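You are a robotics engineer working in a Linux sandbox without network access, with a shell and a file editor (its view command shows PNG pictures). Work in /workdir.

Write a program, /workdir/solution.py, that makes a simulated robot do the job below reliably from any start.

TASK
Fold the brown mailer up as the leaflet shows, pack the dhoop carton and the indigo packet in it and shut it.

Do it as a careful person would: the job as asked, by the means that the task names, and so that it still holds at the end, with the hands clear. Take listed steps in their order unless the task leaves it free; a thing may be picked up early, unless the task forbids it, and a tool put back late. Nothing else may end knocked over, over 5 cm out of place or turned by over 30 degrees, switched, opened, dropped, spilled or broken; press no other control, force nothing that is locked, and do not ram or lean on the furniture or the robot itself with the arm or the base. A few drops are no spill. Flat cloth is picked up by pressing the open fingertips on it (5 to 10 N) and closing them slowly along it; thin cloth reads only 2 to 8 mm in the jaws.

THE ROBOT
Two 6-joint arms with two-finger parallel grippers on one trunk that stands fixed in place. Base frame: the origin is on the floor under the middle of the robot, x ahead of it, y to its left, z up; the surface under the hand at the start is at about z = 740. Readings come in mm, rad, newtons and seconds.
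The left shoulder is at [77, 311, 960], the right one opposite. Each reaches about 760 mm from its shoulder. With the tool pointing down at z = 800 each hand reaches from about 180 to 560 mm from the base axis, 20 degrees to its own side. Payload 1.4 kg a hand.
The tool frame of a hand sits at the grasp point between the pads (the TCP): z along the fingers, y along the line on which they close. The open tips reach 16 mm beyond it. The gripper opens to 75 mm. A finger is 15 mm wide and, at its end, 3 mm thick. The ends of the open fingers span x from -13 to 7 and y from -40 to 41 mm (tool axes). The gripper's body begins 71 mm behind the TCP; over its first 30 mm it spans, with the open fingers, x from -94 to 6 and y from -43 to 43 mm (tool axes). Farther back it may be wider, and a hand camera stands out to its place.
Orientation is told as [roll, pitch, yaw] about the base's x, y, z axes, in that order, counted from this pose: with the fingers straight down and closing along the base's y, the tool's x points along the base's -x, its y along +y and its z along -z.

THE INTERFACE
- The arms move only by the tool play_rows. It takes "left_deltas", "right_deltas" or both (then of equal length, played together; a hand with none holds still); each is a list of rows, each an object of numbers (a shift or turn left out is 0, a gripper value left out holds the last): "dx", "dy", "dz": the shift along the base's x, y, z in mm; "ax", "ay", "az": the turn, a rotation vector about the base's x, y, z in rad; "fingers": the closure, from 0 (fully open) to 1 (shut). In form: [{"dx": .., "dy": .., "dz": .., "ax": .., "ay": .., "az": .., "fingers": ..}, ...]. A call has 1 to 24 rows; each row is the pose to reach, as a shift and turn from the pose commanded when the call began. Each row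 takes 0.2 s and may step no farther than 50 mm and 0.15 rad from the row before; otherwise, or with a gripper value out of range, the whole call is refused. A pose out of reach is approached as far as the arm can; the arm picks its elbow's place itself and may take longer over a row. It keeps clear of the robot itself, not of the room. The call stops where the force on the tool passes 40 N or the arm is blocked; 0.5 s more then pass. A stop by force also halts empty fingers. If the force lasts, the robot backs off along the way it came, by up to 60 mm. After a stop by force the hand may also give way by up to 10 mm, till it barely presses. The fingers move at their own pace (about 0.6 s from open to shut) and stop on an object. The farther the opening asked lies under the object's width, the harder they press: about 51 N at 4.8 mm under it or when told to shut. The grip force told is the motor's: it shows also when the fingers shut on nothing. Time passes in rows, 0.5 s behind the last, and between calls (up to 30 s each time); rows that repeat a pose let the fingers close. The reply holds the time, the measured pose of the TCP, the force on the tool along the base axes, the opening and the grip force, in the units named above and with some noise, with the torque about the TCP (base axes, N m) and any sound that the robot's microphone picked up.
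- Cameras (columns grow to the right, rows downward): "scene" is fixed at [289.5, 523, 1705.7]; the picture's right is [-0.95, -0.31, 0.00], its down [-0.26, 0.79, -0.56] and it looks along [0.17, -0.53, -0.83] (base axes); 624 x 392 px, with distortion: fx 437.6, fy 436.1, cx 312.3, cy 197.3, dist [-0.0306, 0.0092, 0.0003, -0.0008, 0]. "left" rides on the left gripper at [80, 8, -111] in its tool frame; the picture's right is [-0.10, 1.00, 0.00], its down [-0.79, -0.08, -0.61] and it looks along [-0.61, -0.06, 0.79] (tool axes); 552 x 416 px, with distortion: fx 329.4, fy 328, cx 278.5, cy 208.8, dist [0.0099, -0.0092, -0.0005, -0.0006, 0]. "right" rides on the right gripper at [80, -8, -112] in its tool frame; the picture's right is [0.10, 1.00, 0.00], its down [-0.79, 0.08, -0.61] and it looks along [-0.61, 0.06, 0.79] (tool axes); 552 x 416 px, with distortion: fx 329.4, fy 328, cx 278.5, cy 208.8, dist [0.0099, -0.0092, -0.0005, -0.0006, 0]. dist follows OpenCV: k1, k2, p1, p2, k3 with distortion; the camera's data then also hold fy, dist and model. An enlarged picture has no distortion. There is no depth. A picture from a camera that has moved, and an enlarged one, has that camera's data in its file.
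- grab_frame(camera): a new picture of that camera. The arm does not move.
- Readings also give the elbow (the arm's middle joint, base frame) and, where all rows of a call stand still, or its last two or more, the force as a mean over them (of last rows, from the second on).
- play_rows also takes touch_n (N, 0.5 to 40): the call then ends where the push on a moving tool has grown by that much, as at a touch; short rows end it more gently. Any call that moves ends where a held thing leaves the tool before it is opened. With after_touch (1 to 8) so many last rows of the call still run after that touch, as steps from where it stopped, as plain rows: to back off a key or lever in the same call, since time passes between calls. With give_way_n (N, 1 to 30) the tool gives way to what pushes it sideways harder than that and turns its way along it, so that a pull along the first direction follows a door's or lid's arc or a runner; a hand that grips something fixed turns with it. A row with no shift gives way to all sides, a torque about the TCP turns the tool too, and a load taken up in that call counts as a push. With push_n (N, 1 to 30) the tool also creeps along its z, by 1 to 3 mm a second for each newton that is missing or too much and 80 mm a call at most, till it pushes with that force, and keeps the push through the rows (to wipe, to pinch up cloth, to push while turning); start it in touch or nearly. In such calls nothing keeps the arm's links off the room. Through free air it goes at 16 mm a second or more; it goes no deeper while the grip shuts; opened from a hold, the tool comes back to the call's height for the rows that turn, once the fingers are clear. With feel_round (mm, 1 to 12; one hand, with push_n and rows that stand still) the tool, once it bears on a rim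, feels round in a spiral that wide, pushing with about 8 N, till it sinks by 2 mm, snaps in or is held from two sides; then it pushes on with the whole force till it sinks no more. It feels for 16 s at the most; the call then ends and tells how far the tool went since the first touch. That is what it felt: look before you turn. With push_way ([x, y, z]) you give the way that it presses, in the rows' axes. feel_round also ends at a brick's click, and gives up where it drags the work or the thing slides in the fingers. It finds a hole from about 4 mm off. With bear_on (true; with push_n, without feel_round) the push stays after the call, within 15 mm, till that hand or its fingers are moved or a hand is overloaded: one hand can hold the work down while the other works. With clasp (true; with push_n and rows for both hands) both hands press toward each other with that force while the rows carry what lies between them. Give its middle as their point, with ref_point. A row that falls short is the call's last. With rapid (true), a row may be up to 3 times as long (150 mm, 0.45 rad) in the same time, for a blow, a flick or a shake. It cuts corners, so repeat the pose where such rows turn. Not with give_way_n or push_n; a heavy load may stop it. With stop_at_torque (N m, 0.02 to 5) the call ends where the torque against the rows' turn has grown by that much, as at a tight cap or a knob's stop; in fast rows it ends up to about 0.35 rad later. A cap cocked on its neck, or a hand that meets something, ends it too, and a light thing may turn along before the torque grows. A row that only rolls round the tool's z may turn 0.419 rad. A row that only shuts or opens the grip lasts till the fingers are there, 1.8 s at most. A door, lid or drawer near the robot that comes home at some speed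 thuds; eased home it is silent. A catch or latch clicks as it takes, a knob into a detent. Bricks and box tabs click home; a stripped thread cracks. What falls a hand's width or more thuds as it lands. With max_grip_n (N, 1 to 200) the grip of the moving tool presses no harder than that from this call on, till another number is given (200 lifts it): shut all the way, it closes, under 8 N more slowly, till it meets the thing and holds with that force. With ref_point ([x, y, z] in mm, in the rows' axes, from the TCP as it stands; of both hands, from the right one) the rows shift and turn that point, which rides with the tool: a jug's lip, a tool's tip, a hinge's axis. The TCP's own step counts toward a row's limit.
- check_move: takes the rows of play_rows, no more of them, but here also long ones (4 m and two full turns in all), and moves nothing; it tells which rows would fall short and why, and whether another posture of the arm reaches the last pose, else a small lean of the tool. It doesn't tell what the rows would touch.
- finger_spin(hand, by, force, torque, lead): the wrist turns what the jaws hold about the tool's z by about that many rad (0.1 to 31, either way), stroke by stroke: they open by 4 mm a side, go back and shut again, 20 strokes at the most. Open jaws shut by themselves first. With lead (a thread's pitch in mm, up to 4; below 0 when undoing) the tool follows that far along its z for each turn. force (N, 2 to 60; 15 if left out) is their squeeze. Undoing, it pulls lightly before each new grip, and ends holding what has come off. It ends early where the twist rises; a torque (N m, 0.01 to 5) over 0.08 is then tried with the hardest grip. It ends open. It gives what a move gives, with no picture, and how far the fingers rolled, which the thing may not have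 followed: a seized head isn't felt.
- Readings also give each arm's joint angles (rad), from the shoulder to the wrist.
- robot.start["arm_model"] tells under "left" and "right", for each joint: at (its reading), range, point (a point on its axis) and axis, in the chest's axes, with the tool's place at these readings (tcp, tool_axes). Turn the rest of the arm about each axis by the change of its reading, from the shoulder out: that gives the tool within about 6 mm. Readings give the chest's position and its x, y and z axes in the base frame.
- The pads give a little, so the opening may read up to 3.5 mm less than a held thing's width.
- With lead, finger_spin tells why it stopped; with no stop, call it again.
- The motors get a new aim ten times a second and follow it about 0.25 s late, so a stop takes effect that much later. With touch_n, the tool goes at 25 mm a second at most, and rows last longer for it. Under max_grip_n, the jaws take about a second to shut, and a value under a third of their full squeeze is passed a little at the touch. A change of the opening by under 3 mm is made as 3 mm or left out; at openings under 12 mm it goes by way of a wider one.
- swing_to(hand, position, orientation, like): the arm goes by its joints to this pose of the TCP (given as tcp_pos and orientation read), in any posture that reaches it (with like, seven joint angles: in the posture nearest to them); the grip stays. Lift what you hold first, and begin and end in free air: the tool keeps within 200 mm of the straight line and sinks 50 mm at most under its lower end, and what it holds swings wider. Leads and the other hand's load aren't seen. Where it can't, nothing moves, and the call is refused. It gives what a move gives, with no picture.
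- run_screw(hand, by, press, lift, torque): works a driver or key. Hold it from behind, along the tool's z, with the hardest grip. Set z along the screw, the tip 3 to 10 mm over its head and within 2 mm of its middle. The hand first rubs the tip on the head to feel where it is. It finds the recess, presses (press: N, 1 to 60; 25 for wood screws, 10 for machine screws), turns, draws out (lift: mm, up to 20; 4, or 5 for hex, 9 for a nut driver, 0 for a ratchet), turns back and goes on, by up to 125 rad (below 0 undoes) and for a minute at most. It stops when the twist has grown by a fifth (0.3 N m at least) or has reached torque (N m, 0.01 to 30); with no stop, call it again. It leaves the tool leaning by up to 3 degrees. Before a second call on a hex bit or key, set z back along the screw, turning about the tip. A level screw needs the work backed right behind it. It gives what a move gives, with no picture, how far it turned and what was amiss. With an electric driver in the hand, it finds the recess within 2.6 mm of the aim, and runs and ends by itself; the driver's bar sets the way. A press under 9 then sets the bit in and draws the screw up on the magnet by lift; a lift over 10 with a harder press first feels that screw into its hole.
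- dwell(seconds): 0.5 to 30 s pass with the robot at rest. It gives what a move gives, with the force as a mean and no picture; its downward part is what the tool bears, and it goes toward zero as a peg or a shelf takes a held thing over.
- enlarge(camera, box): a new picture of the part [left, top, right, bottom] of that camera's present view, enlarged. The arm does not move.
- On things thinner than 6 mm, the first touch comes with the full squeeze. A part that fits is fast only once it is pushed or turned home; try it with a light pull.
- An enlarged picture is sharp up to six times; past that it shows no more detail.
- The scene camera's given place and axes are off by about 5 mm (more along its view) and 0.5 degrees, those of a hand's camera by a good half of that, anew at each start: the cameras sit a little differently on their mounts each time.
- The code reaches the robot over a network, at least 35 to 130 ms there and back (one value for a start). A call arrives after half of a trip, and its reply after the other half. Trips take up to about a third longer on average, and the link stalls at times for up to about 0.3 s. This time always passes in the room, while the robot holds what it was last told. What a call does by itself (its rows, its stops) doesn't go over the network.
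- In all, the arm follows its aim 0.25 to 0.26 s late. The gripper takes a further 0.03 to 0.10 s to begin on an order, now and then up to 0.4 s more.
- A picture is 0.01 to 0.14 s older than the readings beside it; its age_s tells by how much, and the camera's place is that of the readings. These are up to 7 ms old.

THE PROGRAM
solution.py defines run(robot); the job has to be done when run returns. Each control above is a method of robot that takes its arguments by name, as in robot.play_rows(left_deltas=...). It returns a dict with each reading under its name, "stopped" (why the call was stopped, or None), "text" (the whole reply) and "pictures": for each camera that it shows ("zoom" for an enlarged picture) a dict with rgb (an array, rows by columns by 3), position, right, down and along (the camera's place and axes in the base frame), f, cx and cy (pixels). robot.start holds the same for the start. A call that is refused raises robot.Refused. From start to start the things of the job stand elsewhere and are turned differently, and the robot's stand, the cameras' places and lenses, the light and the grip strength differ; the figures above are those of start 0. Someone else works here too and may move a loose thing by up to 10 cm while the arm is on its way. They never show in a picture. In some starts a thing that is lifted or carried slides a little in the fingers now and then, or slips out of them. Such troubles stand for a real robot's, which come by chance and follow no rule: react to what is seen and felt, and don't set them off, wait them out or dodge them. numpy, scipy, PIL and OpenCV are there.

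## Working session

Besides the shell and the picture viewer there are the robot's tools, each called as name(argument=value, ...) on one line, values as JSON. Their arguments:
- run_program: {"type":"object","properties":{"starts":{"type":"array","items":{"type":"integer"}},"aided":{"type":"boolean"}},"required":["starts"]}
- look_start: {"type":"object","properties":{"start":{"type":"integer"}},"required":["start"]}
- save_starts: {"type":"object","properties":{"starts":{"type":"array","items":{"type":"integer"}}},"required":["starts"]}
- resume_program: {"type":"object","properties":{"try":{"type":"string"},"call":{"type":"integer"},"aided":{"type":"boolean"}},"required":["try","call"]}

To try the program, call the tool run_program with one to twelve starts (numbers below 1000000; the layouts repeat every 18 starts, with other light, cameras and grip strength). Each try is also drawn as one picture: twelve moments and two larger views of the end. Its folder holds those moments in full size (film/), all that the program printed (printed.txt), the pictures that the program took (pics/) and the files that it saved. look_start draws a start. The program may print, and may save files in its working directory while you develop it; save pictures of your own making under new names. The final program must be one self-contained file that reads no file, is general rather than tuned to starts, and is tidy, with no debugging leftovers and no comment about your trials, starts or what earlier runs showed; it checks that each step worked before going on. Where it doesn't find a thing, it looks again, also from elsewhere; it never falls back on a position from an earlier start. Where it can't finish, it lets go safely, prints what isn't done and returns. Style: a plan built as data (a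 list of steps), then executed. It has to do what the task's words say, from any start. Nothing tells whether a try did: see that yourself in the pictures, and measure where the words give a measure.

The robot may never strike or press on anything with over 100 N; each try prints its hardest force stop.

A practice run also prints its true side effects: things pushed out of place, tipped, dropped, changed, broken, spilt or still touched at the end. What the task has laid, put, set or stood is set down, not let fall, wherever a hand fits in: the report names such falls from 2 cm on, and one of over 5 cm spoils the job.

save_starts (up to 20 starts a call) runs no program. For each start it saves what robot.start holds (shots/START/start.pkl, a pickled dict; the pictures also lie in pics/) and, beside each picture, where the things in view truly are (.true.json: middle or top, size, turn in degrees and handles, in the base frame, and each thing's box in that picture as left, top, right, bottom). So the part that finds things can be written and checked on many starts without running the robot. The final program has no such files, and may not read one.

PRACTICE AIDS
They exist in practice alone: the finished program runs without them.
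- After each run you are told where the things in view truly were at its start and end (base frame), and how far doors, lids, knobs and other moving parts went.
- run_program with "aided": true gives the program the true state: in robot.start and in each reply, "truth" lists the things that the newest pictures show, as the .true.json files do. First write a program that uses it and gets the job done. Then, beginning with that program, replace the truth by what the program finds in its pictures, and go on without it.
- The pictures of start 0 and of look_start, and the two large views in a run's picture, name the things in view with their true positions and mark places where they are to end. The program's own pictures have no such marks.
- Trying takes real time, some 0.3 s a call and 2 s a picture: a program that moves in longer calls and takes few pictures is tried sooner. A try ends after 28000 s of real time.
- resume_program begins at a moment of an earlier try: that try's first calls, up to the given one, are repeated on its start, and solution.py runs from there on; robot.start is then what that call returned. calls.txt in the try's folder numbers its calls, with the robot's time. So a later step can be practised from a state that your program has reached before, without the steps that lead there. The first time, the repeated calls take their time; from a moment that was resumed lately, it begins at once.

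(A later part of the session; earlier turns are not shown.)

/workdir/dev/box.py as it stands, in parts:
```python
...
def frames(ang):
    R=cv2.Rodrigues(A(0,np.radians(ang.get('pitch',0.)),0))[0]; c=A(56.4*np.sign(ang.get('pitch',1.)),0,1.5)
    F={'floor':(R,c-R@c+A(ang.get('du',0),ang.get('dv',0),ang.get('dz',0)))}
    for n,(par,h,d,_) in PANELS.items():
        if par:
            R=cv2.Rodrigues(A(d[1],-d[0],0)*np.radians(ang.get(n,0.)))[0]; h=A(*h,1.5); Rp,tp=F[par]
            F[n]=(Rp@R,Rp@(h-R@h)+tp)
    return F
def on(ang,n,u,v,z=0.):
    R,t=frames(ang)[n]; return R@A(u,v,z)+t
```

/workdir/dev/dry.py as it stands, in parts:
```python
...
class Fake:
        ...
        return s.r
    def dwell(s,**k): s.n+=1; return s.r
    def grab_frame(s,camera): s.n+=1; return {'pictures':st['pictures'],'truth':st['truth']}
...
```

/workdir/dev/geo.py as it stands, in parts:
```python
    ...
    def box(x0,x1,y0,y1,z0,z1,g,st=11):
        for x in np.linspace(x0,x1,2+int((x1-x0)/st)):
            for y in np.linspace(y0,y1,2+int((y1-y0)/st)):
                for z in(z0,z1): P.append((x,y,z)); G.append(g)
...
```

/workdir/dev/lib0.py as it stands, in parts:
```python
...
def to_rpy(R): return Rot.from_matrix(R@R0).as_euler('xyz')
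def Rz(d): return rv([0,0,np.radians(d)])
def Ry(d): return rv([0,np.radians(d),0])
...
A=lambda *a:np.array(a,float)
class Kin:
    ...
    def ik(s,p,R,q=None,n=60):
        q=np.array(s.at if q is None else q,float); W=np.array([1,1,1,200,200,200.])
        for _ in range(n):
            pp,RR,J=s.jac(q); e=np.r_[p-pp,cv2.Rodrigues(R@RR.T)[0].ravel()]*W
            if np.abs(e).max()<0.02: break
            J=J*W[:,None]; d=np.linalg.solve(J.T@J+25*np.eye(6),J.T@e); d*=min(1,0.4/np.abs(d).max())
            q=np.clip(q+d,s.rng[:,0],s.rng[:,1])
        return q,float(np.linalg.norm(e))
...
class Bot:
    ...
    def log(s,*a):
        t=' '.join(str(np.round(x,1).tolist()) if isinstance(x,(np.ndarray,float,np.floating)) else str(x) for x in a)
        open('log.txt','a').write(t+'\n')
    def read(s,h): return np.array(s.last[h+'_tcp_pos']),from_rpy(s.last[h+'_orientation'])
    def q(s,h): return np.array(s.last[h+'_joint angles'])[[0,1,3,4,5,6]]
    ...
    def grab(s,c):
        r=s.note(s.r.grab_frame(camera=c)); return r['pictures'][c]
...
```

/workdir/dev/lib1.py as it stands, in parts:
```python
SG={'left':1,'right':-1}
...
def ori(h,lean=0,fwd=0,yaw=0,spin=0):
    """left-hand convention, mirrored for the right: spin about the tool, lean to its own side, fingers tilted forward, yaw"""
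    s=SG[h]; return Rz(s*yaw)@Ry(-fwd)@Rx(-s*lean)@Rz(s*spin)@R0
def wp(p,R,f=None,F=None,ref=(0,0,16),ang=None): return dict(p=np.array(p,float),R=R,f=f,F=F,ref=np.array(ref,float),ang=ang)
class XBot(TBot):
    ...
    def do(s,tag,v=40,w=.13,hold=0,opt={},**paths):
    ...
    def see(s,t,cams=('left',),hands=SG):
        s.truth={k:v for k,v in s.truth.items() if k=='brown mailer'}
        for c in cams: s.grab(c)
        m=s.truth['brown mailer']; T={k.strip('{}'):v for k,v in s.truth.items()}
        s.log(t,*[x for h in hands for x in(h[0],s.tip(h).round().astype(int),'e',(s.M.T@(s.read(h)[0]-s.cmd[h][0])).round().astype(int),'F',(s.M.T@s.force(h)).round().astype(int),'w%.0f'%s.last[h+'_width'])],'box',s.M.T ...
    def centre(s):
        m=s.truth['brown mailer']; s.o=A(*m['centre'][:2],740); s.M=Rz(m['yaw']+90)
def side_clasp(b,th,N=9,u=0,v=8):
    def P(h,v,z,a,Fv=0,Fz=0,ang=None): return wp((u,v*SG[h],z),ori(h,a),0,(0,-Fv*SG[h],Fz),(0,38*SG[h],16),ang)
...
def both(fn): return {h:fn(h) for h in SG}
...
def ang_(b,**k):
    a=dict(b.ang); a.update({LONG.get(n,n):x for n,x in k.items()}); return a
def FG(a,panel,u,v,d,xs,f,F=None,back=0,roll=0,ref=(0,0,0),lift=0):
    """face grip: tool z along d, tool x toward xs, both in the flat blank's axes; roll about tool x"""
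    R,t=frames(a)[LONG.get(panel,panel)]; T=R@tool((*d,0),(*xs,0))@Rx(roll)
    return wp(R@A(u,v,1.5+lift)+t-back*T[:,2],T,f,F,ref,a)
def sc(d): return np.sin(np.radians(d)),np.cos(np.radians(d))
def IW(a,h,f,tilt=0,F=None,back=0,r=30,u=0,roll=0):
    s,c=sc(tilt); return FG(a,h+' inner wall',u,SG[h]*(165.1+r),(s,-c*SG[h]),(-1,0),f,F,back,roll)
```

```bash
cd /workdir
cat > mk <<'E'
#!/bin/bash
cd /workdir; e=$1; shift; S="STATE=None"
if [[ $1 == runs/* ]]; then S=$(python3 -c "
import pickle,sys,glob
d,n='$1'.split(':'); d=glob.glob(d+'*')[0]; s=pickle.load(open(d+'/state.pkl','rb'))[n]; print('resume',d,s['calls'],file=sys.stderr); print('STATE=pickle.loads(%r)'%pickle.dumps(s))"); shift; fi
(cat dev/lib0.py dev/arm.py dev/box.py dev/lib1.py; echo "$S"; cat dev/$e.py) > solution.py; python3 dev/dry.py 5 "$@"
E
cat >> dev/lib1.py <<'E'
class Count:
    def __init__(s,r,n): s.r=r; s.calls=n; s.start=r.start
    def __getattr__(s,k):
        f=getattr(s.r,k)
        if k=='way': return f
        def g(*a,**kw): s.calls+=1; return f(*a,**kw)
        return g
def drive(robot,phases,stop=None):
    dry=type(robot).__name__=='Fake'; r=Count(robot,STATE['calls'] if STATE else 0)
    if dry and STATE: robot.place(STATE['cmd'])
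    b=XBot(r,5,(393,37),-84); b.dry=dry; marks={}; on_=not STATE
    if STATE:
        for k in('cmd','o','M','ang','qq','ref'): setattr(b,k,STATE[k])
    for f in phases:
        n=f.__name__; on_=on_ or n==STATE['name']
        if not on_: continue
        marks[n]=pickle.loads(pickle.dumps(dict(name=n,calls=r.calls,**{k:getattr(b,k) for k in('cmd','o','M','ang','qq','ref')}))); pickle.dump(marks,open('state.pkl','wb'))
        if n==stop: return
        b.log('==',n)
        if dry: print('==',n)
        f(b,lambda **k:ang_(b,**k))
def end(b,a): pass
E
python3 - <<'E'
s=open('dev/dry.py').read()
s=s.replace("    def dwell(","""    def place(s,cmd):
        for h,(p,R) in cmd.items():
            s.r[h+'_tcp_pos']=p; s.r[h+'_orientation']=to_rpy(R)
            az=np.arctan2(p[1]-(300 if h=='left' else -300),p[0]-60); s.q[h]=s.K[h].ik(p,R,A(az,1.2,1.2,.8,0,0))[0]; s.r[h+'_joint angles']=np.insert(s.q[h],2,0)
    def dwell(""")
open('dev/dry.py','w').write(s)
s=open('dev/lib1.py').read()
s=s.replace("    def centre(s):\n","    def centre(s):\n        if s.dry: return\n")
open('dev/lib1.py','w').write(s)
E
cat > dev/seq.py <<'E'
T=45
def clasp(b,a):
    side_clasp(b,75); b.centre(); b.ang.update({'left wall top':0,'right wall top':0})
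    b.do('g',**both(lambda h:[IW(a(li=35,ri=35),h,.55,0,back=75,r=40),IW(a(li=35,ri=35),h,.55,0,r=40)]),v=25,hold=1)
    b.do('g',**both(lambda h:[IW(a(),h,1,0,r=40)]))
    b.do('g',**both(lambda h:[IW(a(li=t,ri=t),h,1,0,(0,0,-2),r=40) for t in(55,75)]))
    b.o=A(392,0,740); b.M=Rz(0)
    b.do('m',**both(lambda h:[IW(a(),h,1,0,r=40)]),v=15,hold=1); b.r.dwell(seconds=8)
    b.do('o',**both(lambda h:[IW(a(),h,.6,0,r=40),IW(a(),h,.6,T,r=40)]),hold=1)
    b.do('o',**both(lambda h:[IW(a(),h,1,T,r=40)])); b.see('held',('scene',))
def pitch(b,a):
    P=lambda p,**k:a(pitch=p,B=p,du=-1.45*p,**k)
    b.do('u',**both(lambda h:[IW(P(p),h,1,T,(0,0,-3.5),r=40) for p in np.linspace(0,84,9)]),hold=1); b.see('up',('scene',)); b.r.dwell(seconds=10)
    b.do('u',**both(lambda h:[IW(P(70),h,1,T,(0,0,-2),r=40),IW(a(pitch=50,B=50,du=-10),h,1,T,(0,0,-1),r=40)]),hold=1)
def front(b,a):
    Q=lambda p,**k:a(pitch=p,B=max(p,40),du=-10-(50-p)*.6,**k); s_,c_=sc(36)
    FW=lambda a,f,F=None,back=0,r=54,**k:FG(a,'F',-56.4-r,36,(c_,-s_),(0,1),f,F,back,**k)
    b.do('o',left=[IW(a(),'left',.4,T,r=40)],hold=1)
    b.do('f',left=[IW(a(),'left',.4,T,r=40,back=90),FW(a(li=47),.3,back=70),FW(a(),.3)],hold=1)
    b.do('g',left=[FW(a(),1)])
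    S=[Q(p,F=f) for p,f in((50,0),(37,20),(25,42),(12,65),(0,88))]
    b.do('h',left=[FW(s,1,(0,0,-2.5)) for s in S],right=[IW(s,'right',1,T,(0,0,-2),r=40) for s in S],hold=1); b.see('88',('scene',))
    b.do('i',left=[FW(a(F=f),1,(0,0,-2.5)) for f in(105,125,143)],hold=1); b.see('143',('scene',)); b.r.dwell(seconds=14)
    b.do('j',left=[FW(a(F=f),1,(0,0,-1)) for f in(120,100,84)]); b.do('j',left=[FW(a(),.5),FW(a(),.5),FW(a(),.5,back=70)],hold=1); b.see('rel',('left','scene'))
def back(b,a):
    H=-18; s_,c_=sc(60)
    b.do('x',right=[IW(a(),'right',.6,T,r=40),IW(a(),'right',.6,H,r=32)],hold=1); b.do('x',right=[IW(a(),'right',1,H,r=32)])
    b.do('x',right=[IW(a(du=-7),'right',1,H,r=32)],v=12); b.see('moved',('scene',))
    W=lambda th,ps,f=1,F=None,back=0,p=0:FG(a(B=th,L=ps-th+p,pitch=p),'lw',183,104+back,(-c_,-s_),(-1,0),f,F)
    b.do('p',left=[wp((0,220,220),ori('left',30,0,0,-40),.1)]*2,right=[IW(a(pitch=p),'right',1,H,(0,0,-1),r=32) for p in(-20,-38)],hold=1)
    b.do('w',left=[W(40,78,.1,back=62,p=-38),W(40,78,.1,p=-38)],hold=1); b.see('at wing',('left','scene'))
    b.do('g',left=[W(40,78,p=-38)])
    S=((40,78,-38),(55,85,-26),(70,90,-13),(88,96,0))
    b.do('h',left=[W(t,ps,1,(0,0,-.5),p=p) for t,ps,p in S],right=[IW(a(B=t,pitch=p),'right',1,H,(0,0,-1-3*(p==0)),r=32) for t,ps,p in S],hold=1); b.see('90',('left','scene'))
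    b.do('s',left=[W(t,ps,1,(0,0,-z)) for t,ps,z in((105,112,2.5),(120,123,3))],hold=1); b.see('120',('left','scene'))
    b.do('t',left=[W(t,p,1,(0,0,-z)) for t,p,z in((132,126,4),(140,120,6),(141,100,7.5),(141,85,7),(141,72,7))],hold=1,v=15); b.see('140',('left','scene'))
    b.r.dwell(seconds=14)
    b.do('u',left=[W(t,p,1,(0,0,-z)) for t,p,z in((120,70,3),(100,70,1),(90,70,0))],hold=1)
    b.do('v',left=[W(90,70,0),W(90,70,0),W(90,70,0,back=62)],hold=1,v=20); b.see('rel',('left','scene'))
def run(robot): drive(robot,[clasp,pitch,front,back,end])
E
./mk seq
```

```text
== clasp
== pitch
== front
  i2 l cam/left inner wall -1
== back
  h1 l fing+/left lid wing -1
  h2 l fing+/left lid wing -1
  h3 l fing+/left lid wing -1
== end
calls 55
```

run_program(starts=[5], aided=true)

```text
start 5: the program ran to its end; ended at 117 s after 55 calls; force stops 0; side effects: order box right inner is still touched; picture: runs/031_start5/film.png
truly, at the start (base frame, mm): brown mailer middle [393.0, 37.0, 741.0], turned -84.0 degrees; dhoop carton middle [391.0, 367.0, 749.0], turned 173.0 degrees; brown mailer inside top [397.0, 37.0, 743.0], turned -84.0 degrees; indigo packet middle [427.0, -303.0, 751.0], turned -109.0 degrees; brown mailer left wall top middle [376.0, 198.0, 741.0], turned to 0.0 degrees (shut 90.0, open 0.0); brown mailer left inner wall middle [373.0, 233.0, 741.0], turned to 0.0 degrees (shut 90.0, open 0.0); brown mailer left outer wall middle [380.0, 162.0, 741.0], turned to -0.0 degrees (shut 90.0, open 0.0); brown mailer left front ear middle [294.0, 142.0, 741.0], turned to -0.0 degrees (shut 90.0, open 0.0); brown mailer right front ear middle [317.0, -86.0, 741.0], turned to -0.0 degrees (shut 90.0, open 0.0); brown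 mailer left back ear middle [468.0, 160.0, 741.0], turned to 0.0 degrees (shut 90.0, open 0.0); brown mailer front wall middle [304.0, 28.0, 741.0], turned to 0.0 degrees (shut 90.0, open 0.0); brown mailer right outer wall middle [406.0, -88.0, 741.0], turned to -0.0 degrees (shut 90.0, open 0.0); brown mailer right wall top middle [409.0, -124.0, 741.0], turned to 0.0 degrees (shut 90.0, open 0.0); brown mailer right inner wall middle [413.0, -159.0, 741.0], turned to 0.0 degrees (shut 90.0, open 0.0); brown mailer back wall middle [481.0, 46.0, 741.0], turned to -0.0 degrees (shut 90.0, open 0.0); brown mailer left lid wing middle [558.0, 161.0, 741.0], turned to 0.0 degrees (shut 90.0, open 0.0)
truly, at the end (base frame, mm): brown mailer middle [348.0, 4.0, 748.0], turned -87.0 degrees; dhoop carton middle [391.0, 367.0, 749.0], turned 173.0 degrees; brown mailer inside top [352.0, 4.0, 749.0], turned -87.0 degrees; indigo packet middle [427.0, -303.0, 751.0], turned -109.0 degrees; brown mailer right inner wall middle [360.0, -171.0, 778.0], turned to 70.7 degrees (shut 90.0, open 0.0); brown mailer right wall top middle [356.0, -158.0, 748.0], turned to 1.4 degrees (shut 90.0, open 0.0); brown mailer left lid wing middle [478.0, 116.0, 823.0], turned to -0.9 degrees (shut 90.0, open 0.0); brown mailer right outer wall middle [354.0, -122.0, 748.0], turned to -0.1 degrees (shut 90.0, open 0.0); brown mailer right back ear middle [437.0, -107.0, 757.0], turned to 1.3 degrees (shut 90.0, open 0.0); brown mailer right front ear middle [296.0, -114.0, 785.0], turned to -1.4 degrees (shut 90.0, open 0.0); brown mailer left back ear middle [426.0, 123.0, 757.0], turned to 0.9 degrees (shut 90.0, open 0.0); brown mailer right lid wing middle [488.0, -95.0, 823.0], turned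 to 1.3 degrees (shut 90.0, open 0.0); brown mailer lid middle [483.0, 11.0, 823.0], turned to 38.5 degrees (shut 90.0, open 0.0); brown mailer tuck flap middle [516.0, 12.0, 900.0], turned to 0.9 degrees (shut 90.0, open 0.0); brown mailer left inner wall middle [340.0, 196.0, 766.0], turned to 32.5 degrees (shut 90.0, open 0.0); brown mailer left wall top middle [340.0, 166.0, 748.0], turned to 0.1 degrees (shut 90.0, open 0.0)
truly, parts that move: brown mailer left wall top turns from 90 (shut) to 0 (open) degrees: 0 at the start, -0.1 to 10.7 on the way, 0.1 at the end; brown mailer left inner wall turns from 90 (shut) to 0 (open) degrees: 0 at the start, 0 to 64.2 on the way, 32.5 at the end; brown mailer left outer wall turns from 90 (shut) to 0 (open) degrees: -0 at the start, -0.3 to 8.2 on the way, 0.8 at the end; brown mailer left front ear turns from 90 (shut) to 0 (open) degrees: -0 at the start, -8 to -0 on the way, -0.9 at the end; brown mailer right front ear turns from 90 (shut) to 0 (open) degrees: -0 at the start, -8.4 to 1.1 on the way, -1.4 at the end; brown mailer left back ear turns from 90 (shut) to 0 (open) degrees: 0 at the start, -5.3 to 1.2 on the way, 0.9 at the end; brown mailer front wall turns from 90 (shut) to 0 (open) degrees: 0 at the start, -1.4 to 140.3 on the way, 82.5 at the end; brown mailer right outer wall turns from 90 (shut) to 0 (open) degrees: -0 at the start, -1.1 to 6 on the way, -0.1 at the end
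```

```bash
cd /workdir; ./lg
```

```text
/workdir/runs/031_start5
== clasp
clasped l [-1, 229, 1] e [1, 45, -8] F [0, 11, 4] w75 r [-4, -218, 2] e [-1, -38, -3] F [-2, -9, 4] w75 box [0.4, 4.0, 2.0] -84.0 0 
up l [-4, 192, 57] e [1, 25, -1] F [1, 7, 8] w75 r [-8, -200, 53] e [-1, -35, -2] F [1, -9, 6] w75 box [-3.2, -1.7, 2.0] -85.0 0 lt=4 li=58 rt=10 ri=41
off l [2, 258, 116] e [2, 1, -4] F [-1, -1, -1] w75 r [1, -258, 117] e [1, -1, -4] F [8, -1, 0] w75 box [-3.2, -1.7, 2.0] -85.0 0 li=27 rt=-1 ri=19
held l [0, 173, 42] e [0, -3, 2] F [1, -1, 1] w2 r [0, -172, 42] e [0, 4, 2] F [0, 0, 1] w2 box [-26.0, 0.0, 3.0] -88.0 1 lo=8 lt=8 li=56 rfe=1 rbe=1 rw=1 ro=6 rt=9 ri=60
== pitch
up l [-26, 176, 46] e [1, -1, -2] F [-2, -2, 1] w2 r [-23, -171, 54] e [5, 6, 6] F [-2, 1, 2] w2 box [-60.0, 2.0, 66.0] -90.0 80 lbe=-5 lo=6 lt=9 li=60 rfe=1 rbe=1 rw=2 rt=8 ri=66
== front
88 l [-111, 40, 48] e [-7, -4, 0] F [-1, 0, 0] w2 r [-39, -174, 40] e [10, 5, 7] F [0, 0, 2] w2 box [-53.0, -1.0, 9.0] -92.0 3 F=87 B=36 lbe=1 rfe=-1 rbe=1 rw=1 ro=2 rt=9 ri=65
143 l [-64, 35, 27] e [-13, -4, 4] F [-8, 0, 2] w2 r [-32, -181, 43] e [17, -2, 10] F [3, 1, 1] w2 box [-34.0, -10.0, 2.0] -96.0 1 F=140 B=28 lfe=-6 lbe=1 li=33 rfe=-7 rbe=1 ro=5 rt=9 ri=61
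rel l [-107, 77, 108] e [1, 0, -4] F [1, 0, 0] w37 r [-36, -174, 43] e [13, 5, 10] F [0, 0, 2] w2 box [-52.0, -2.0, 4.0] -91.0 1 F=84 lfe=-1 lbe=1 lo=1 li=33 rfe=-1 rbe=1 rw=1 ro=2 rt=8 ri=63
== back
moved l [-107, 77, 108] e [1, 0, -4] F [1, -1, 0] w37 r [-15, -168, 43] e [-8, 5, 11] F [-7, -1, 4] w2 box [-39.0, 8.0, 3.0] -91.0 2 F=83 lfe=-1 lbe=1 li=33 rfe=-1 rbe=1 rw=1 rt=4 ri=68
at wing l [51, 105, 192] e [-1, 1, -3] F [2, 0, -1] w67 r [-45, -167, 72] e [-4, 8, 14] F [0, -1, 10] w2 box [-48.0, 8.0, 28.0] -91.0 28 B=32 T=1 lbe=1 lw=1 rfe=-1 rbe=1 rw=1 ri=72
90 l [51, 105, 137] e [7, 0, 11] F [2, 2, 6] w2 r [-6, -168, 45] e [-2, 8, 24] F [-5, -1, 8] w2 box [-35.0, 7.0, 9.0] -90.0 7 B=57 L=45 T=1 lbe=1 lo=2 rfe=-1 rbe=1 rw=1 ro=-1 rt=3 ri=71
120 l [0, 104, 121] e [26, -6, 27] F [2, 0, 4] w2 r [-6, -169, 44] e [-2, 8, 23] F [-2, -1, 8] w2 box [-37.0, 6.0, 8.0] -89.0 7 L=74 T=1 lfe=-1 lbe=1 lo=2 rfe=-1 rbe=1 rw=1 rt=2 ri=71
140 l [59, 110, 102] e [46, -7, 29] F [2, 1, 3] w2 r [-6, -173, 43] e [-2, 4, 22] F [-2, -2, 8] w2 box [-52.0, 0.0, 7.0] -84.0 5 B=18 L=73 T=1 lbe=1 lw=-6 lo=1 rfe=-1 rbe=1 rw=1 rt=1 ri=70
rel l [72, 164, 126] e [1, -2, 2] F [-3, -1, 0] w75 r [-6, -171, 44] e [-2, 6, 23] F [-2, 0, 8] w2 box [-44.0, 4.0, 8.0] -87.0 6 L=38 T=1 lbe=1 lw=-1 li=32 rfe=-1 rbe=1 rw=1 rt=1 ri=71
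== end
55 117.1 s grab_frame
```

```bash
cd /workdir
cat >> dev/lib1.py <<'E'
def keep(b,h,w):
    """remember waypoint w as a hold in the floor's frame, the blank being measured now"""
    b.grab('scene'); o,M=b.o,b.M; b.centre(); du=A(w['ang'].get('du',0),0,0)*b.dry
    b.ang['hold'+h]=(b.M.T@(o+M@w['p']-b.o)-du,b.M.T@M@w['R']); b.ang['du']=0
    if b.dry: b.o=b.o+b.M@du
def HD(a,h,f=1,F=None,back=0):
    R,t=frames(a)['floor']; p,T=a['hold'+h]; T=R@T
    return wp(R@p+t-back*T[:,2],T,f,F,(0,0,0),a)
E
cat > dev/seq.py <<'E'
T=15
def clasp(b,a):
    side_clasp(b,80); b.centre(); b.ang.update({'left wall top':0,'right wall top':0})
    b.do('g',**both(lambda h:[IW(a(li=36,ri=36),h,.55,T,back=50,r=42),IW(a(li=36,ri=36),h,.55,T,r=42)]),v=25,hold=1)
    b.do('g',**both(lambda h:[IW(a(),h,1,T,r=42)]))
    b.do('g',**both(lambda h:[IW(a(li=t,ri=t),h,1,T,(0,0,-2),r=42) for t in(52,68)]),hold=1)
    W=both(lambda h:IW(a(),h,1,T,r=42)); o,M=b.o,b.M
    for h in SG: b.o,b.M=o,M; keep(b,h,W[h])
    b.see('held',('scene',)); b.log({h:b.ang['hold'+h][0].round() for h in SG})
    b.o=A(392,0,740); b.M=Rz(0)
    b.do('m',**both(lambda h:[HD(a(),h)]),v=15,hold=1); b.see('moved',('scene',))
def pitch(b,a):
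    P=lambda p,**k:a(pitch=p,B=p,du=-1.5*p,**k)
    b.do('u',**both(lambda h:[HD(P(p),h,1,(0,0,-3)) for p in np.linspace(0,68,8)]),hold=1); b.see('up',('left','scene')); b.r.dwell(seconds=10)
    b.do('u',**both(lambda h:[HD(P(58),h,1,(0,0,-2)),HD(a(pitch=45,B=45,du=-20),h,1,(0,0,-1))]),hold=1); b.see('45',('scene',))
def front(b,a):
    Q=lambda p,**k:a(pitch=p,B=max(p,30),du=-20-(45-p)*.4,**k); s_,c_=sc(36)
    FW=lambda a,f,F=None,back=0,r=54,**k:FG(a,'F',-56.4-r,36,(c_,-s_),(0,1),f,F,back,**k)
    b.do('o',left=[IW(a(li=50),'left',1,T,r=42)]); b.do('o',left=[IW(a(li=48),'left',.45,T,r=42)],hold=1)
    b.do('f',left=[IW(a(),'left',.45,T,r=42,back=70),FW(a(li=40),.3,back=70,roll=0),FW(a(),.3)],hold=1); b.see('at front',('scene',))
    b.do('g',left=[FW(a(),1)])
    S=[Q(p,F=f) for p,f in((45,0),(34,22),(23,44),(12,66),(0,88))]
    b.do('h',left=[FW(s,1,(0,0,-2.5)) for s in S],right=[HD(s,'right',1,(0,0,-2)) for s in S],hold=1); b.see('88',('scene',))
    b.do('i',left=[FW(a(F=f),1,(0,0,-2.5)) for f in(105,125,141)],hold=1); b.see('141',('scene',)); b.r.dwell(seconds=14)
    b.do('j',left=[FW(a(F=f),1,(0,0,-1)) for f in(120,100,84)]); b.do('j',left=[FW(a(),.5),FW(a(),.5),FW(a(),.5,back=70)],hold=1); b.see('rel',('left','scene'))
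def back(b,a):
    s_,c_=sc(62); PD=-38; B0=30
    b.do('x',right=[HD(a(du=-5),'right')],v=12); b.see('moved',('scene',))
    W=lambda th,ps,f=1,F=None,back=0,p=0,roll=0:FG(a(B=th,L=ps-th+p,pitch=p),'lw',180,104+back,(-c_,-s_),(-1,0),f,F)
    b.do('p',left=[wp((0,220,220),ori('left',30,0,0,-40),.05)]*2,right=[HD(a(pitch=p),'right',1,(0,0,-1)) for p in(PD/2,PD)],hold=1)
    b.do('w',left=[W(B0,B0-PD,.05,back=62,p=PD),W(B0,B0-PD,.05,p=PD)],hold=1); b.see('at wing',('left','scene'))
    b.do('g',left=[W(B0,B0-PD,p=PD)])
    S=((30,68,PD),(45,75,-26),(60,79,-13),(76,84,0))
    b.do('h',right=[HD(a(B=t,pitch=p),'right',1,(0,0,-1)) for t,ps,p in S],left=[W(t,ps,1,(0,0,-.5),p=p) for t,ps,p in S],hold=1); b.see('76',('left','scene'))
def over(b,a):
    s_,c_=sc(62)
    W=lambda th,ps,f=1,F=None,back=0,p=0,roll=0:FG(a(B=th,L=ps-th+p,pitch=p),'lw',180,104+back,(-c_,-s_),(-1,0),f,F)
    b.do('o',right=[IW(a(ri=48),'right',1,T,r=42)]); b.do('o',right=[IW(a(),'right',.45,T,r=42)],hold=1); b.do('o',right=[IW(a(ri=44),'right',.45,T,r=42,back=60)])
    b.do('s',left=[W(t,ps,1,(0,0,-z)) for t,ps,z in((90,99,1.5),(105,113,2.5),(120,123,3))],hold=1); b.see('120',('left','scene'))
    b.do('t',left=[W(t,p,1,(0,0,-z)) for t,p,z in((132,126,4),(140,120,6),(141,100,7.5),(141,85,7),(141,72,7))],hold=1,v=15); b.see('140',('left','scene'))
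    b.r.dwell(seconds=14)
    b.do('u',left=[W(t,p,1,(0,0,-z)) for t,p,z in((120,70,3),(100,70,1),(90,70,0))],hold=1)
    b.do('v',left=[W(90,70,0),W(90,70,0),W(90,70,0,back=62)],hold=1,v=20); b.see('rel',('left','scene'))
def run(robot): drive(robot,[clasp,pitch,front,back,over,end])
E
./mk seq
```

```text
IK left 11.3 [-27.6, 180.8, 69.9] [7.1, 67.5, 62.2, 88.0, 64.1, 11.8]
IK right 11.5 [-27.6, -180.8, 69.9] [7.1, 67.5, 62.1, 88.0, 64.1, 11.8]
IK left 99.0 [-30.6, 180.8, 68.4] [7.0, 79.7, 43.3, 88.0, 63.4, 10.8]
IK right 99.7 [-30.6, -180.8, 68.4] [6.9, 79.8, 43.1, 88.0, 63.4, 10.8]
IK left 9.3 [-27.5, 180.8, 70.0] [7.1, 67.2, 62.6, 88.0, 64.2, 11.8]
== clasp
== pitch
call 17 u7 arms 335 ik 0 body 98 lim 0 (0, 0) rj4
call 21 u1 arms 339 ik 1 body 195 lim 0 (3, 3) rj4
== front
call 25 f2 arms 251 ik 0 body 60 lim 1 (0, 0) lj4
call 29 h4 arms 173 ik 0 body 48 lim 2 (2, 3) rj4
== back
call 41 w1 arms 295 ik 0 body 25 lim 1 (0, 3) lj4
== over
== end
calls 61
```

```bash
cd /workdir; sed -i 's/b.o=A(392,0,740)/b.o=A(340,0,740)/; s/du=-1.5\*p/du=-1.6*p/; s/B=45,du=-20/B=45,du=10/; s/du=-20-(45-p)\*.4/du=10/; s/HD(a(du=-5)/HD(a(du=40)/; s/HD(P(58),h,1,(0,0,-2))/HD(a(pitch=56,B=56,du=-65),h,1,(0,0,-2))/' dev/seq.py; ./mk seq u7 w1
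```

```text
IK left 6.0 [118.8, 166.0, 185.5] [1.0, 48.5, 62.4, 88.0, 27.6, -87.9]
== clasp
== pitch
call 17 u7 arms 341 ik 0 body 47 lim 3 (3, 3) rj4
== front
== back
call 41 w1 arms 294 ik 0 body 18 lim 1 (0, 3) lj4
== over
== end
calls 61
```

```bash
cd /workdir; python3 - <<'E'
s=open('dev/seq.py').read()
import re
s=s.replace("    W=lambda th,ps,f=1,F=None,back=0,p=0,roll=0:FG(a(B=th,L=ps-th+p,pitch=p),'lw',180,104+back,(-c_,-s_),(-1,0),f,F)\n","    W=lambda *x,**k:WG(a,*x,**k)\n").replace("    s_,c_=sc(62)\n","").replace("s_,c_=sc(62); ","")
s=s.replace("def back(","""def WG(a,th,ps,f=1,F=None,back=0,p=0):
    s_,c_=sc(62); w=FG(a(B=th,L=ps-th+p,pitch=p),'lw',180,104+back,(-c_,-s_),(-1,0),f,F)
    if f<1 and ps<77: w['R']=Ry(ps-77)@w['R']
    return w
def back(""")
open('dev/seq.py','w').write(s)
E
./mk seq u7 w1
```

```text
== clasp
== pitch
call 17 u7 arms 341 ik 0 body 47 lim 3 (3, 3) rj4
== front
== back
== over
== end
calls 61
```

run_program(starts=[5], aided=true)

```text
start 5: the program ran to its end; ended at 106 s after 61 calls; force stops 0; side effects: none; picture: runs/032_start5/film.png
truly, at the start (base frame, mm): brown mailer middle [393.0, 37.0, 741.0], turned -84.0 degrees; dhoop carton middle [391.0, 367.0, 749.0], turned 173.0 degrees; brown mailer inside top [397.0, 37.0, 743.0], turned -84.0 degrees; indigo packet middle [427.0, -303.0, 751.0], turned -109.0 degrees; brown mailer left wall top middle [376.0, 198.0, 741.0], turned to 0.0 degrees (shut 90.0, open 0.0); brown mailer left inner wall middle [373.0, 233.0, 741.0], turned to 0.0 degrees (shut 90.0, open 0.0); brown mailer left outer wall middle [380.0, 162.0, 741.0], turned to -0.0 degrees (shut 90.0, open 0.0); brown mailer left front ear middle [294.0, 142.0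, 741.0], turned to -0.0 degrees (shut 90.0, open 0.0); brown mailer right front ear middle [317.0, -86.0, 741.0], turned to -0.0 degrees (shut 90.0, open 0.0); brown mailer left back ear middle [468.0, 160.0, 741.0], turned to 0.0 degrees (shut 90.0, open 0.0); brown mailer front wall middle [304.0, 28.0, 741.0], turned to 0.0 degrees (shut 90.0, open 0.0); brown mailer right outer wall middle [406.0, -88.0, 741.0], turned to -0.0 degrees (shut 90.0, open 0.0); brown mailer right wall top middle [409.0, -124.0, 741.0], turned to 0.0 degrees (shut 90.0, open 0.0); brown mailer right inner wall middle [413.0, -159.0, 741.0], turned to 0.0 degrees (shut 90.0, open 0.0); brown mailer back wall middle [481.0, 46.0, 741.0], turned to -0.0 degrees (shut 90.0, open 0.0); brown mailer left lid wing middle [558.0, 161.0, 741.0], turned to 0.0 degrees (shut 90.0, open 0.0)
truly, at the end (base frame, mm): brown mailer middle [356.0, 6.0, 741.0], turned -91.0 degrees; dhoop carton middle [391.0, 367.0, 749.0], turned 173.0 degrees; brown mailer inside top [360.0, 6.0, 743.0], turned -91.0 degrees; indigo packet middle [427.0, -303.0, 751.0], turned -109.0 degrees; brown mailer left lid wing middle [477.0, 111.0, 843.0], turned to 0.3 degrees (shut 90.0, open 0.0); brown mailer right inner wall middle [354.0, -184.0, 761.0], turned to 35.2 degrees (shut 90.0, open 0.0); brown mailer right wall top middle [354.0, -155.0, 742.0], turned to 1.2 degrees (shut 90.0, open 0.0); brown mailer left back ear middle [430.0, 121.0, 768.0], turned to 0.5 degrees (shut 90.0, open 0.0); brown mailer right outer wall middle [355.0, -120.0, 742.0], turned to 0.0 degrees (shut 90.0, open 0.0); brown mailer right front ear middle [293.0, -108.0, 772.0], turned to -1.2 degrees (shut 90.0, open 0.0);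 brown mailer left inner wall middle [358.0, 198.0, 760.0], turned to 33.2 degrees (shut 90.0, open 0.0); brown mailer right back ear middle [428.0, -109.0, 768.0], turned to 0.7 degrees (shut 90.0, open 0.0); brown mailer left wall top middle [357.0, 168.0, 742.0], turned to 0.6 degrees (shut 90.0, open 0.0); brown mailer lid middle [476.0, 5.0, 843.0], turned to 0.3 degrees (shut 90.0, open 0.0); brown mailer left outer wall middle [357.0, 132.0, 742.0], turned to 0.6 degrees (shut 90.0, open 0.0); brown mailer tuck flap middle [521.0, 5.0, 914.0], turned to 0.0 degrees (shut 90.0, open 0.0)
truly, parts that move: brown mailer left wall top turns from 90 (shut) to 0 (open) degrees: 0 at the start, -0.3 to 9.5 on the way, 0.6 at the end; brown mailer left inner wall turns from 90 (shut) to 0 (open) degrees: 0 at the start, 0 to 63.5 on the way, 33.2 at the end; brown mailer left outer wall turns from 90 (shut) to 0 (open) degrees: -0 at the start, -4 to 3.1 on the way, 0.6 at the end; brown mailer left front ear turns from 90 (shut) to 0 (open) degrees: -0 at the start, -6.7 to -0 on the way, -1 at the end; brown mailer right front ear turns from 90 (shut) to 0 (open) degrees: -0 at the start, -1.3 to 0.5 on the way, -1.2 at the end; brown mailer left back ear turns from 90 (shut) to 0 (open) degrees: 0 at the start, 0 to 1.1 on the way, 0.5 at the end; brown mailer front wall turns from 90 (shut) to 0 (open) degrees: 0 at the start, -1.2 to 139.5 on the way, 82 at the end; brown mailer right outer wall turns from 90 (shut) to 0 (open) degrees: -0 at the start, -5.2 to 2.5 on the way, 0 at the end
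```

```bash
cd /workdir; ./lg
```

```text
/workdir/runs/032_start5
== clasp
clasped l [-2, 223, 1] e [-1, 39, -7] F [0, 9, 4] w75 r [0, -224, 2] e [3, -44, -4] F [2, -11, 4] w75 box [-0.3, -3.0, 2.0] -84.0 0 
up l [-4, 194, 56] e [1, 27, -2] F [1, 7, 7] w75 r [-7, -202, 51] e [0, -37, -3] F [1, -9, 6] w75 box [-4.2, -1.6, 2.0] -84.0 0 lt=5 li=56 rt=11 ri=38
off l [1, 258, 117] e [1, 1, -4] F [0, -1, -3] w75 r [0, -257, 116] e [0, 0, -4] F [0, 0, -1] w75 box [-4.4, -3.6, 2.0] -84.0 0 li=28 rt=-1 ri=22
held l [-2, 179, 38] e [5, -1, 1] F [-1, 1, -1] w2 r [0, -182, 47] e [7, 6, 11] F [-4, -2, 4] w2 box [0.0, 0.0, 2.0] -84.0 0 lo=1 lt=9 li=58 rt=7 ri=59
{'left': array([ -2., 177.,  40.]), 'right': array([  -2., -185.,   40.])}
moved l [0, 183, 40] e [3, 6, 0] F [2, 3, 0] w2 r [5, -178, 46] e [8, 7, 5] F [3, 0, 2] w2 box [3.0, 6.0, 2.0] -89.0 0 lo=3 lt=10 li=57 rt=7 ri=59
== pitch
up l [-37, 181, 68] e [-2, 2, 10] F [-2, 1, 3] w2 r [-29, -182, 77] e [6, 5, 20] F [2, -1, 6] w2 box [-62.0, 3.0, 56.0] -91.0 67 lo=-4 lt=9 li=64 ro=-5 rt=4 ri=65
45 l [47, 178, 74] e [-7, 0, 7] F [-8, 0, 2] w2 r [48, -183, 80] e [-5, 2, 13] F [-1, -1, 3] w2 box [18.0, -2.0, 45.0] -92.0 47 lbe=1 lo=3 lt=8 li=56 rbe=1 rw=1 ro=2 rt=7 ri=60
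== front
at front l [-52, 39, 119] e [0, 3, 0] F [-1, 3, 3] w52 r [48, -184, 79] e [-5, 2, 12] F [-2, 0, 2] w2 box [9.0, -3.0, 43.0] -88.0 46 F=-1 B=45 lfe=-1 lt=1 li=34 rbe=1 rw=1 rt=6 ri=59
88 l [-53, 42, 50] e [1, -1, 1] F [0, 1, 0] w2 r [8, -182, 47] e [5, 5, 11] F [1, -2, 5] w2 box [7.0, 0.0, 7.0] -90.0 3 F=87 B=30 lfe=-1 lbe=1 lt=1 li=34 rbe=1 rw=1 ro=2 rt=3 ri=63
141 l [-8, 43, 33] e [-5, 3, 8] F [-4, 3, 3] w2 r [14, -183, 47] e [11, 4, 10] F [0, -1, 5] w2 box [23.0, -2.0, 5.0] -93.0 2 F=139 B=29 lfe=-5 lbe=1 lo=-2 lt=1 li=34 rbe=1 rw=1 ro=2 rt=4 ri=62
rel l [-57, 78, 111] e [1, 1, -1] F [4, -3, -1] w37 r [12, -182, 46] e [9, 5, 10] F [1, -1, 7] w2 box [13.0, 0.0, 2.0] -90.0 0 F=83 lfe=-1 lbe=1 li=33 rfe=-1 rbe=1 rw=1 rt=4 ri=62
== back
moved l [-56, 79, 111] e [2, 2, 0] F [1, -1, 0] w37 r [37, -176, 46] e [0, 8, 6] F [-5, 0, 5] w2 box [35.0, 7.0, 2.0] -89.0 0 F=83 lfe=-1 lbe=1 li=33 rfe=-1 rbe=1 rw=1 rt=4 ri=62
at wing l [120, 104, 183] e [1, 0, -3] F [2, 1, 0] w71 r [1, -177, 69] e [4, 9, 8] F [0, 0, 5] w2 box [30.0, 7.0, 36.0] -91.0 37 B=28 lbe=1 rfe=-1 rbe=1 rt=3 ri=62
76 l [119, 104, 125] e [1, -1, 5] F [3, 1, 1] w2 r [40, -178, 47] e [4, 8, 8] F [-1, 1, 2] w2 box [40.0, 7.0, 2.0] -90.0 0 B=73 L=10 lbe=1 lo=1 rfe=-1 rbe=1 rw=1 ro=-2 rt=5 ri=61
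== over
120 l [32, 102, 111] e [9, -7, 19] F [1, 1, 4] w2 r [22, -236, 69] e [-2, 1, -2] F [0, 0, 0] w41 box [39.0, 5.0, 2.0] -91.0 0 F=82 B=116 L=7 lfe=-1 lbe=1 lw=1 li=33 rt=1 ri=35
140 l [100, 102, 124] e [41, -15, 54] F [0, 0, 14] w2 r [22, -236, 69] e [-2, 1, -2] F [0, 1, 0] w41 box [44.0, 2.0, 6.0] -93.0 2 B=94 L=-10 lbe=1 lw=2 lo=2 rfe=-1 rt=1 ri=35
rel l [117, 165, 123] e [1, -1, 1] F [-3, -1, 0] w75 r [23, -236, 69] e [-2, 1, -2] F [0, 0, 0] w41 box [16.0, 6.0, 1.0] -91.0 0 li=33 rfe=-1 rt=1 ri=35
== end
61 106.2 s grab_frame
```

```bash
cd /workdir; cat >> dev/lib1.py <<'E'
def at(w,P):
    """the same pose, with the force acting at the point P"""
    tcp=w['p']-w['R']@w['ref']; return dict(w,p=np.array(P,float),ref=w['R'].T@(P-tcp))
E
python3 - <<'E'
s=open('dev/seq.py').read()
i=s.index("    b.do('t',left=[W(t,p"); j=s.index("    b.do('v',")
s=s[:i]+"""    V=lambda t,p,z:at(w:=W(t,p,1,(0,0,-z)),on(w['ang'],'back wall',121.5,70))
    b.do('t',left=[V(*x) for x in((132,130,5),(141,132,9))],hold=1,v=15); b.see('jam',('left','scene'))
    b.do('t',left=[V(*x) for x in((141,120,14),(141,105,15))],hold=1,v=15); b.see('105',('left','scene'))
    b.do('t',left=[V(*x) for x in((141,88,15),(141,70,15))],hold=1,v=15); b.see('70',('left','scene'))
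    b.r.dwell(seconds=14)
    b.do('u',left=[V(*x) for x in((141,85,8),(120,75,3),(100,70,1),(90,70,0))],hold=1)
"""+s[j:]
open('dev/seq.py','w').write(s)
E
./mk seq runs/032:over
```

```text
== over
== end
calls 20resume runs/032_start5 47
```

resume_program(try="runs/032_start5", call=47, aided=true)

```text
start 5: the program ran to its end; ended at 110 s after 20 calls; force stops 0; side effects: none; picture: runs/033_start5/film.png
truly, at the start (base frame, mm): brown mailer middle [393.0, 37.0, 741.0], turned -84.0 degrees; dhoop carton middle [391.0, 367.0, 749.0], turned 173.0 degrees; brown mailer inside top [397.0, 37.0, 743.0], turned -84.0 degrees; indigo packet middle [427.0, -303.0, 751.0], turned -109.0 degrees; brown mailer left wall top middle [376.0, 198.0, 741.0], turned to 0.0 degrees (shut 90.0, open 0.0); brown mailer left inner wall middle [373.0, 233.0, 741.0], turned to 0.0 degrees (shut 90.0, open 0.0); brown mailer left outer wall middle [380.0, 162.0, 741.0], turned to -0.0 degrees (shut 90.0, open 0.0); brown mailer left front ear middle [294.0, 142.0, 741.0], turned to -0.0 degrees (shut 90.0, open 0.0); brown mailer right front ear middle [317.0, -86.0, 741.0], turned to -0.0 degrees (shut 90.0, open 0.0); brown mailer left back ear middle [468.0, 160.0, 741.0], turned to 0.0 degrees (shut 90.0, open 0.0); brown mailer front wall middle [304.0, 28.0, 741.0], turned to 0.0 degrees (shut 90.0, open 0.0); brown mailer right outer wall middle [406.0, -88.0, 741.0], turned to -0.0 degrees (shut 90.0, open 0.0); brown mailer right wall top middle [409.0, -124.0, 741.0], turned to 0.0 degrees (shut 90.0, open 0.0); brown mailer right inner wall middle [413.0, -159.0, 741.0], turned to 0.0 degrees (shut 90.0, open 0.0); brown mailer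 back wall middle [481.0, 46.0, 741.0], turned to -0.0 degrees (shut 90.0, open 0.0); brown mailer left lid wing middle [558.0, 161.0, 741.0], turned to 0.0 degrees (shut 90.0, open 0.0)
truly, at the end (base frame, mm): brown mailer middle [387.0, 3.0, 741.0], turned -88.0 degrees; dhoop carton middle [391.0, 367.0, 749.0], turned 173.0 degrees; brown mailer inside top [391.0, 3.0, 743.0], turned -88.0 degrees; indigo packet middle [427.0, -303.0, 751.0], turned -109.0 degrees; brown mailer left lid wing middle [490.0, 114.0, 844.0], turned to -0.4 degrees (shut 90.0, open 0.0); brown mailer right inner wall middle [394.0, -187.0, 761.0], turned to 35.2 degrees (shut 90.0, open 0.0); brown mailer left back ear middle [447.0, 121.0, 772.0], turned to -8.4 degrees (shut 90.0, open 0.0); brown mailer right wall top middle [393.0, -158.0, 742.0], turned to 1.2 degrees (shut 90.0, open 0.0); brown mailer right front ear middle [330.0, -114.0, 772.0], turned to -1.2 degrees (shut 90.0, open 0.0); brown mailer left inner wall middle [379.0, 195.0, 760.0], turned to 33.2 degrees (shut 90.0, open 0.0); brown mailer right outer wall middle [392.0, -123.0, 742.0], turned to 0.0 degrees (shut 90.0, open 0.0); brown mailer left wall top middle [380.0, 165.0, 742.0], turned to 0.6 degrees (shut 90.0, open 0.0); brown mailer left outer wall middle [381.0, 129.0, 742.0], turned to 0.5 degrees (shut 90.0, open 0.0); brown mailer lid middle [494.0, 8.0, 844.0], turned to -36.1 degrees (shut 90.0, open 0.0); brown mailer right back ear middle [457.0, -109.0, 772.0], turned to -8.4 degrees (shut 90.0, open 0.0); brown mailer left front ear middle [321.0, 116.0, 772.0], turned to -1.0 degrees (shut 90.0, open 0.0)
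truly, parts that move: brown mailer left wall top turns from 90 (shut) to 0 (open) degrees: 0 at the start, -0.3 to 9.5 on the way, 0.6 at the end; brown mailer left inner wall turns from 90 (shut) to 0 (open) degrees: 0 at the start, 0 to 63.5 on the way, 33.2 at the end; brown mailer left outer wall turns from 90 (shut) to 0 (open) degrees: -0 at the start, -4 to 3.1 on the way, 0.5 at the end; brown mailer left front ear turns from 90 (shut) to 0 (open) degrees: -0 at the start, -6.7 to -0 on the way, -1 at the end; brown mailer right front ear turns from 90 (shut) to 0 (open) degrees: -0 at the start, -6.7 to 0.5 on the way, -1.2 at the end; brown mailer left back ear turns from 90 (shut) to 0 (open) degrees: 0 at the start, -20.7 to 1.1 on the way, -8.4 at the end; brown mailer front wall turns from 90 (shut) to 0 (open) degrees: 0 at the start, -1.2 to 139.5 on the way, 82 at the end; brown mailer right outer wall turns from 90 (shut) to 0 (open) degrees: -0 at the start, -5.2 to 2.5 on the way, 0 at the end
```

```bash
cd /workdir; ./lg
```

```text
/workdir/runs/033_start5
== over
120 l [33, 103, 111] e [10, -7, 19] F [0, 1, 4] w2 r [22, -237, 69] e [-3, 0, -2] F [0, 0, -1] w41 box [39.0, 5.0, 2.0] -91.0 0 F=82 B=116 L=7 lfe=-1 lbe=1 li=33 rt=1 ri=35
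jam l [44, 71, 45] e [37, -19, 54] F [-3, 1, 11] w2 r [22, -237, 69] e [-3, 0, -2] F [1, 0, -1] w41 box [40.0, 6.0, 2.0] -91.0 0 F=82 B=138 L=-5 lfe=-1 lbe=-3 lw=1 li=33 rt=1 ri=35
105 l [43, 72, 42] e [47, -37, 63] F [-3, -2, 15] w2 r [22, -237, 69] e [-2, 0, -2] F [0, 1, -1] w41 box [41.0, 5.0, 1.0] -90.0 0 F=82 B=141 L=-35 lfe=-1 lbe=-9 lo=1 li=33 rt=1 ri=35
70 l [45, 72, 40] e [2, -36, 60] F [-4, 1, 15] w2 r [22, -237, 69] e [-2, 0, -2] F [0, 1, 0] w41 box [41.0, 5.0, 1.0] -90.0 0 B=144 L=-73 lfe=-1 lbe=-16 lw=-1 lo=1 li=33 rt=1 ri=35
rel l [117, 166, 124] e [1, 0, 2] F [-3, -1, 0] w75 r [22, -236, 70] e [-2, 1, -1] F [0, 0, -2] w41 box [47.0, 3.0, 1.0] -88.0 0 L=-36 lfe=-1 lbe=-8 li=33 rfe=-1 rbe=-8 rt=1 ri=35
== end
67 110.0 s grab_frame
```

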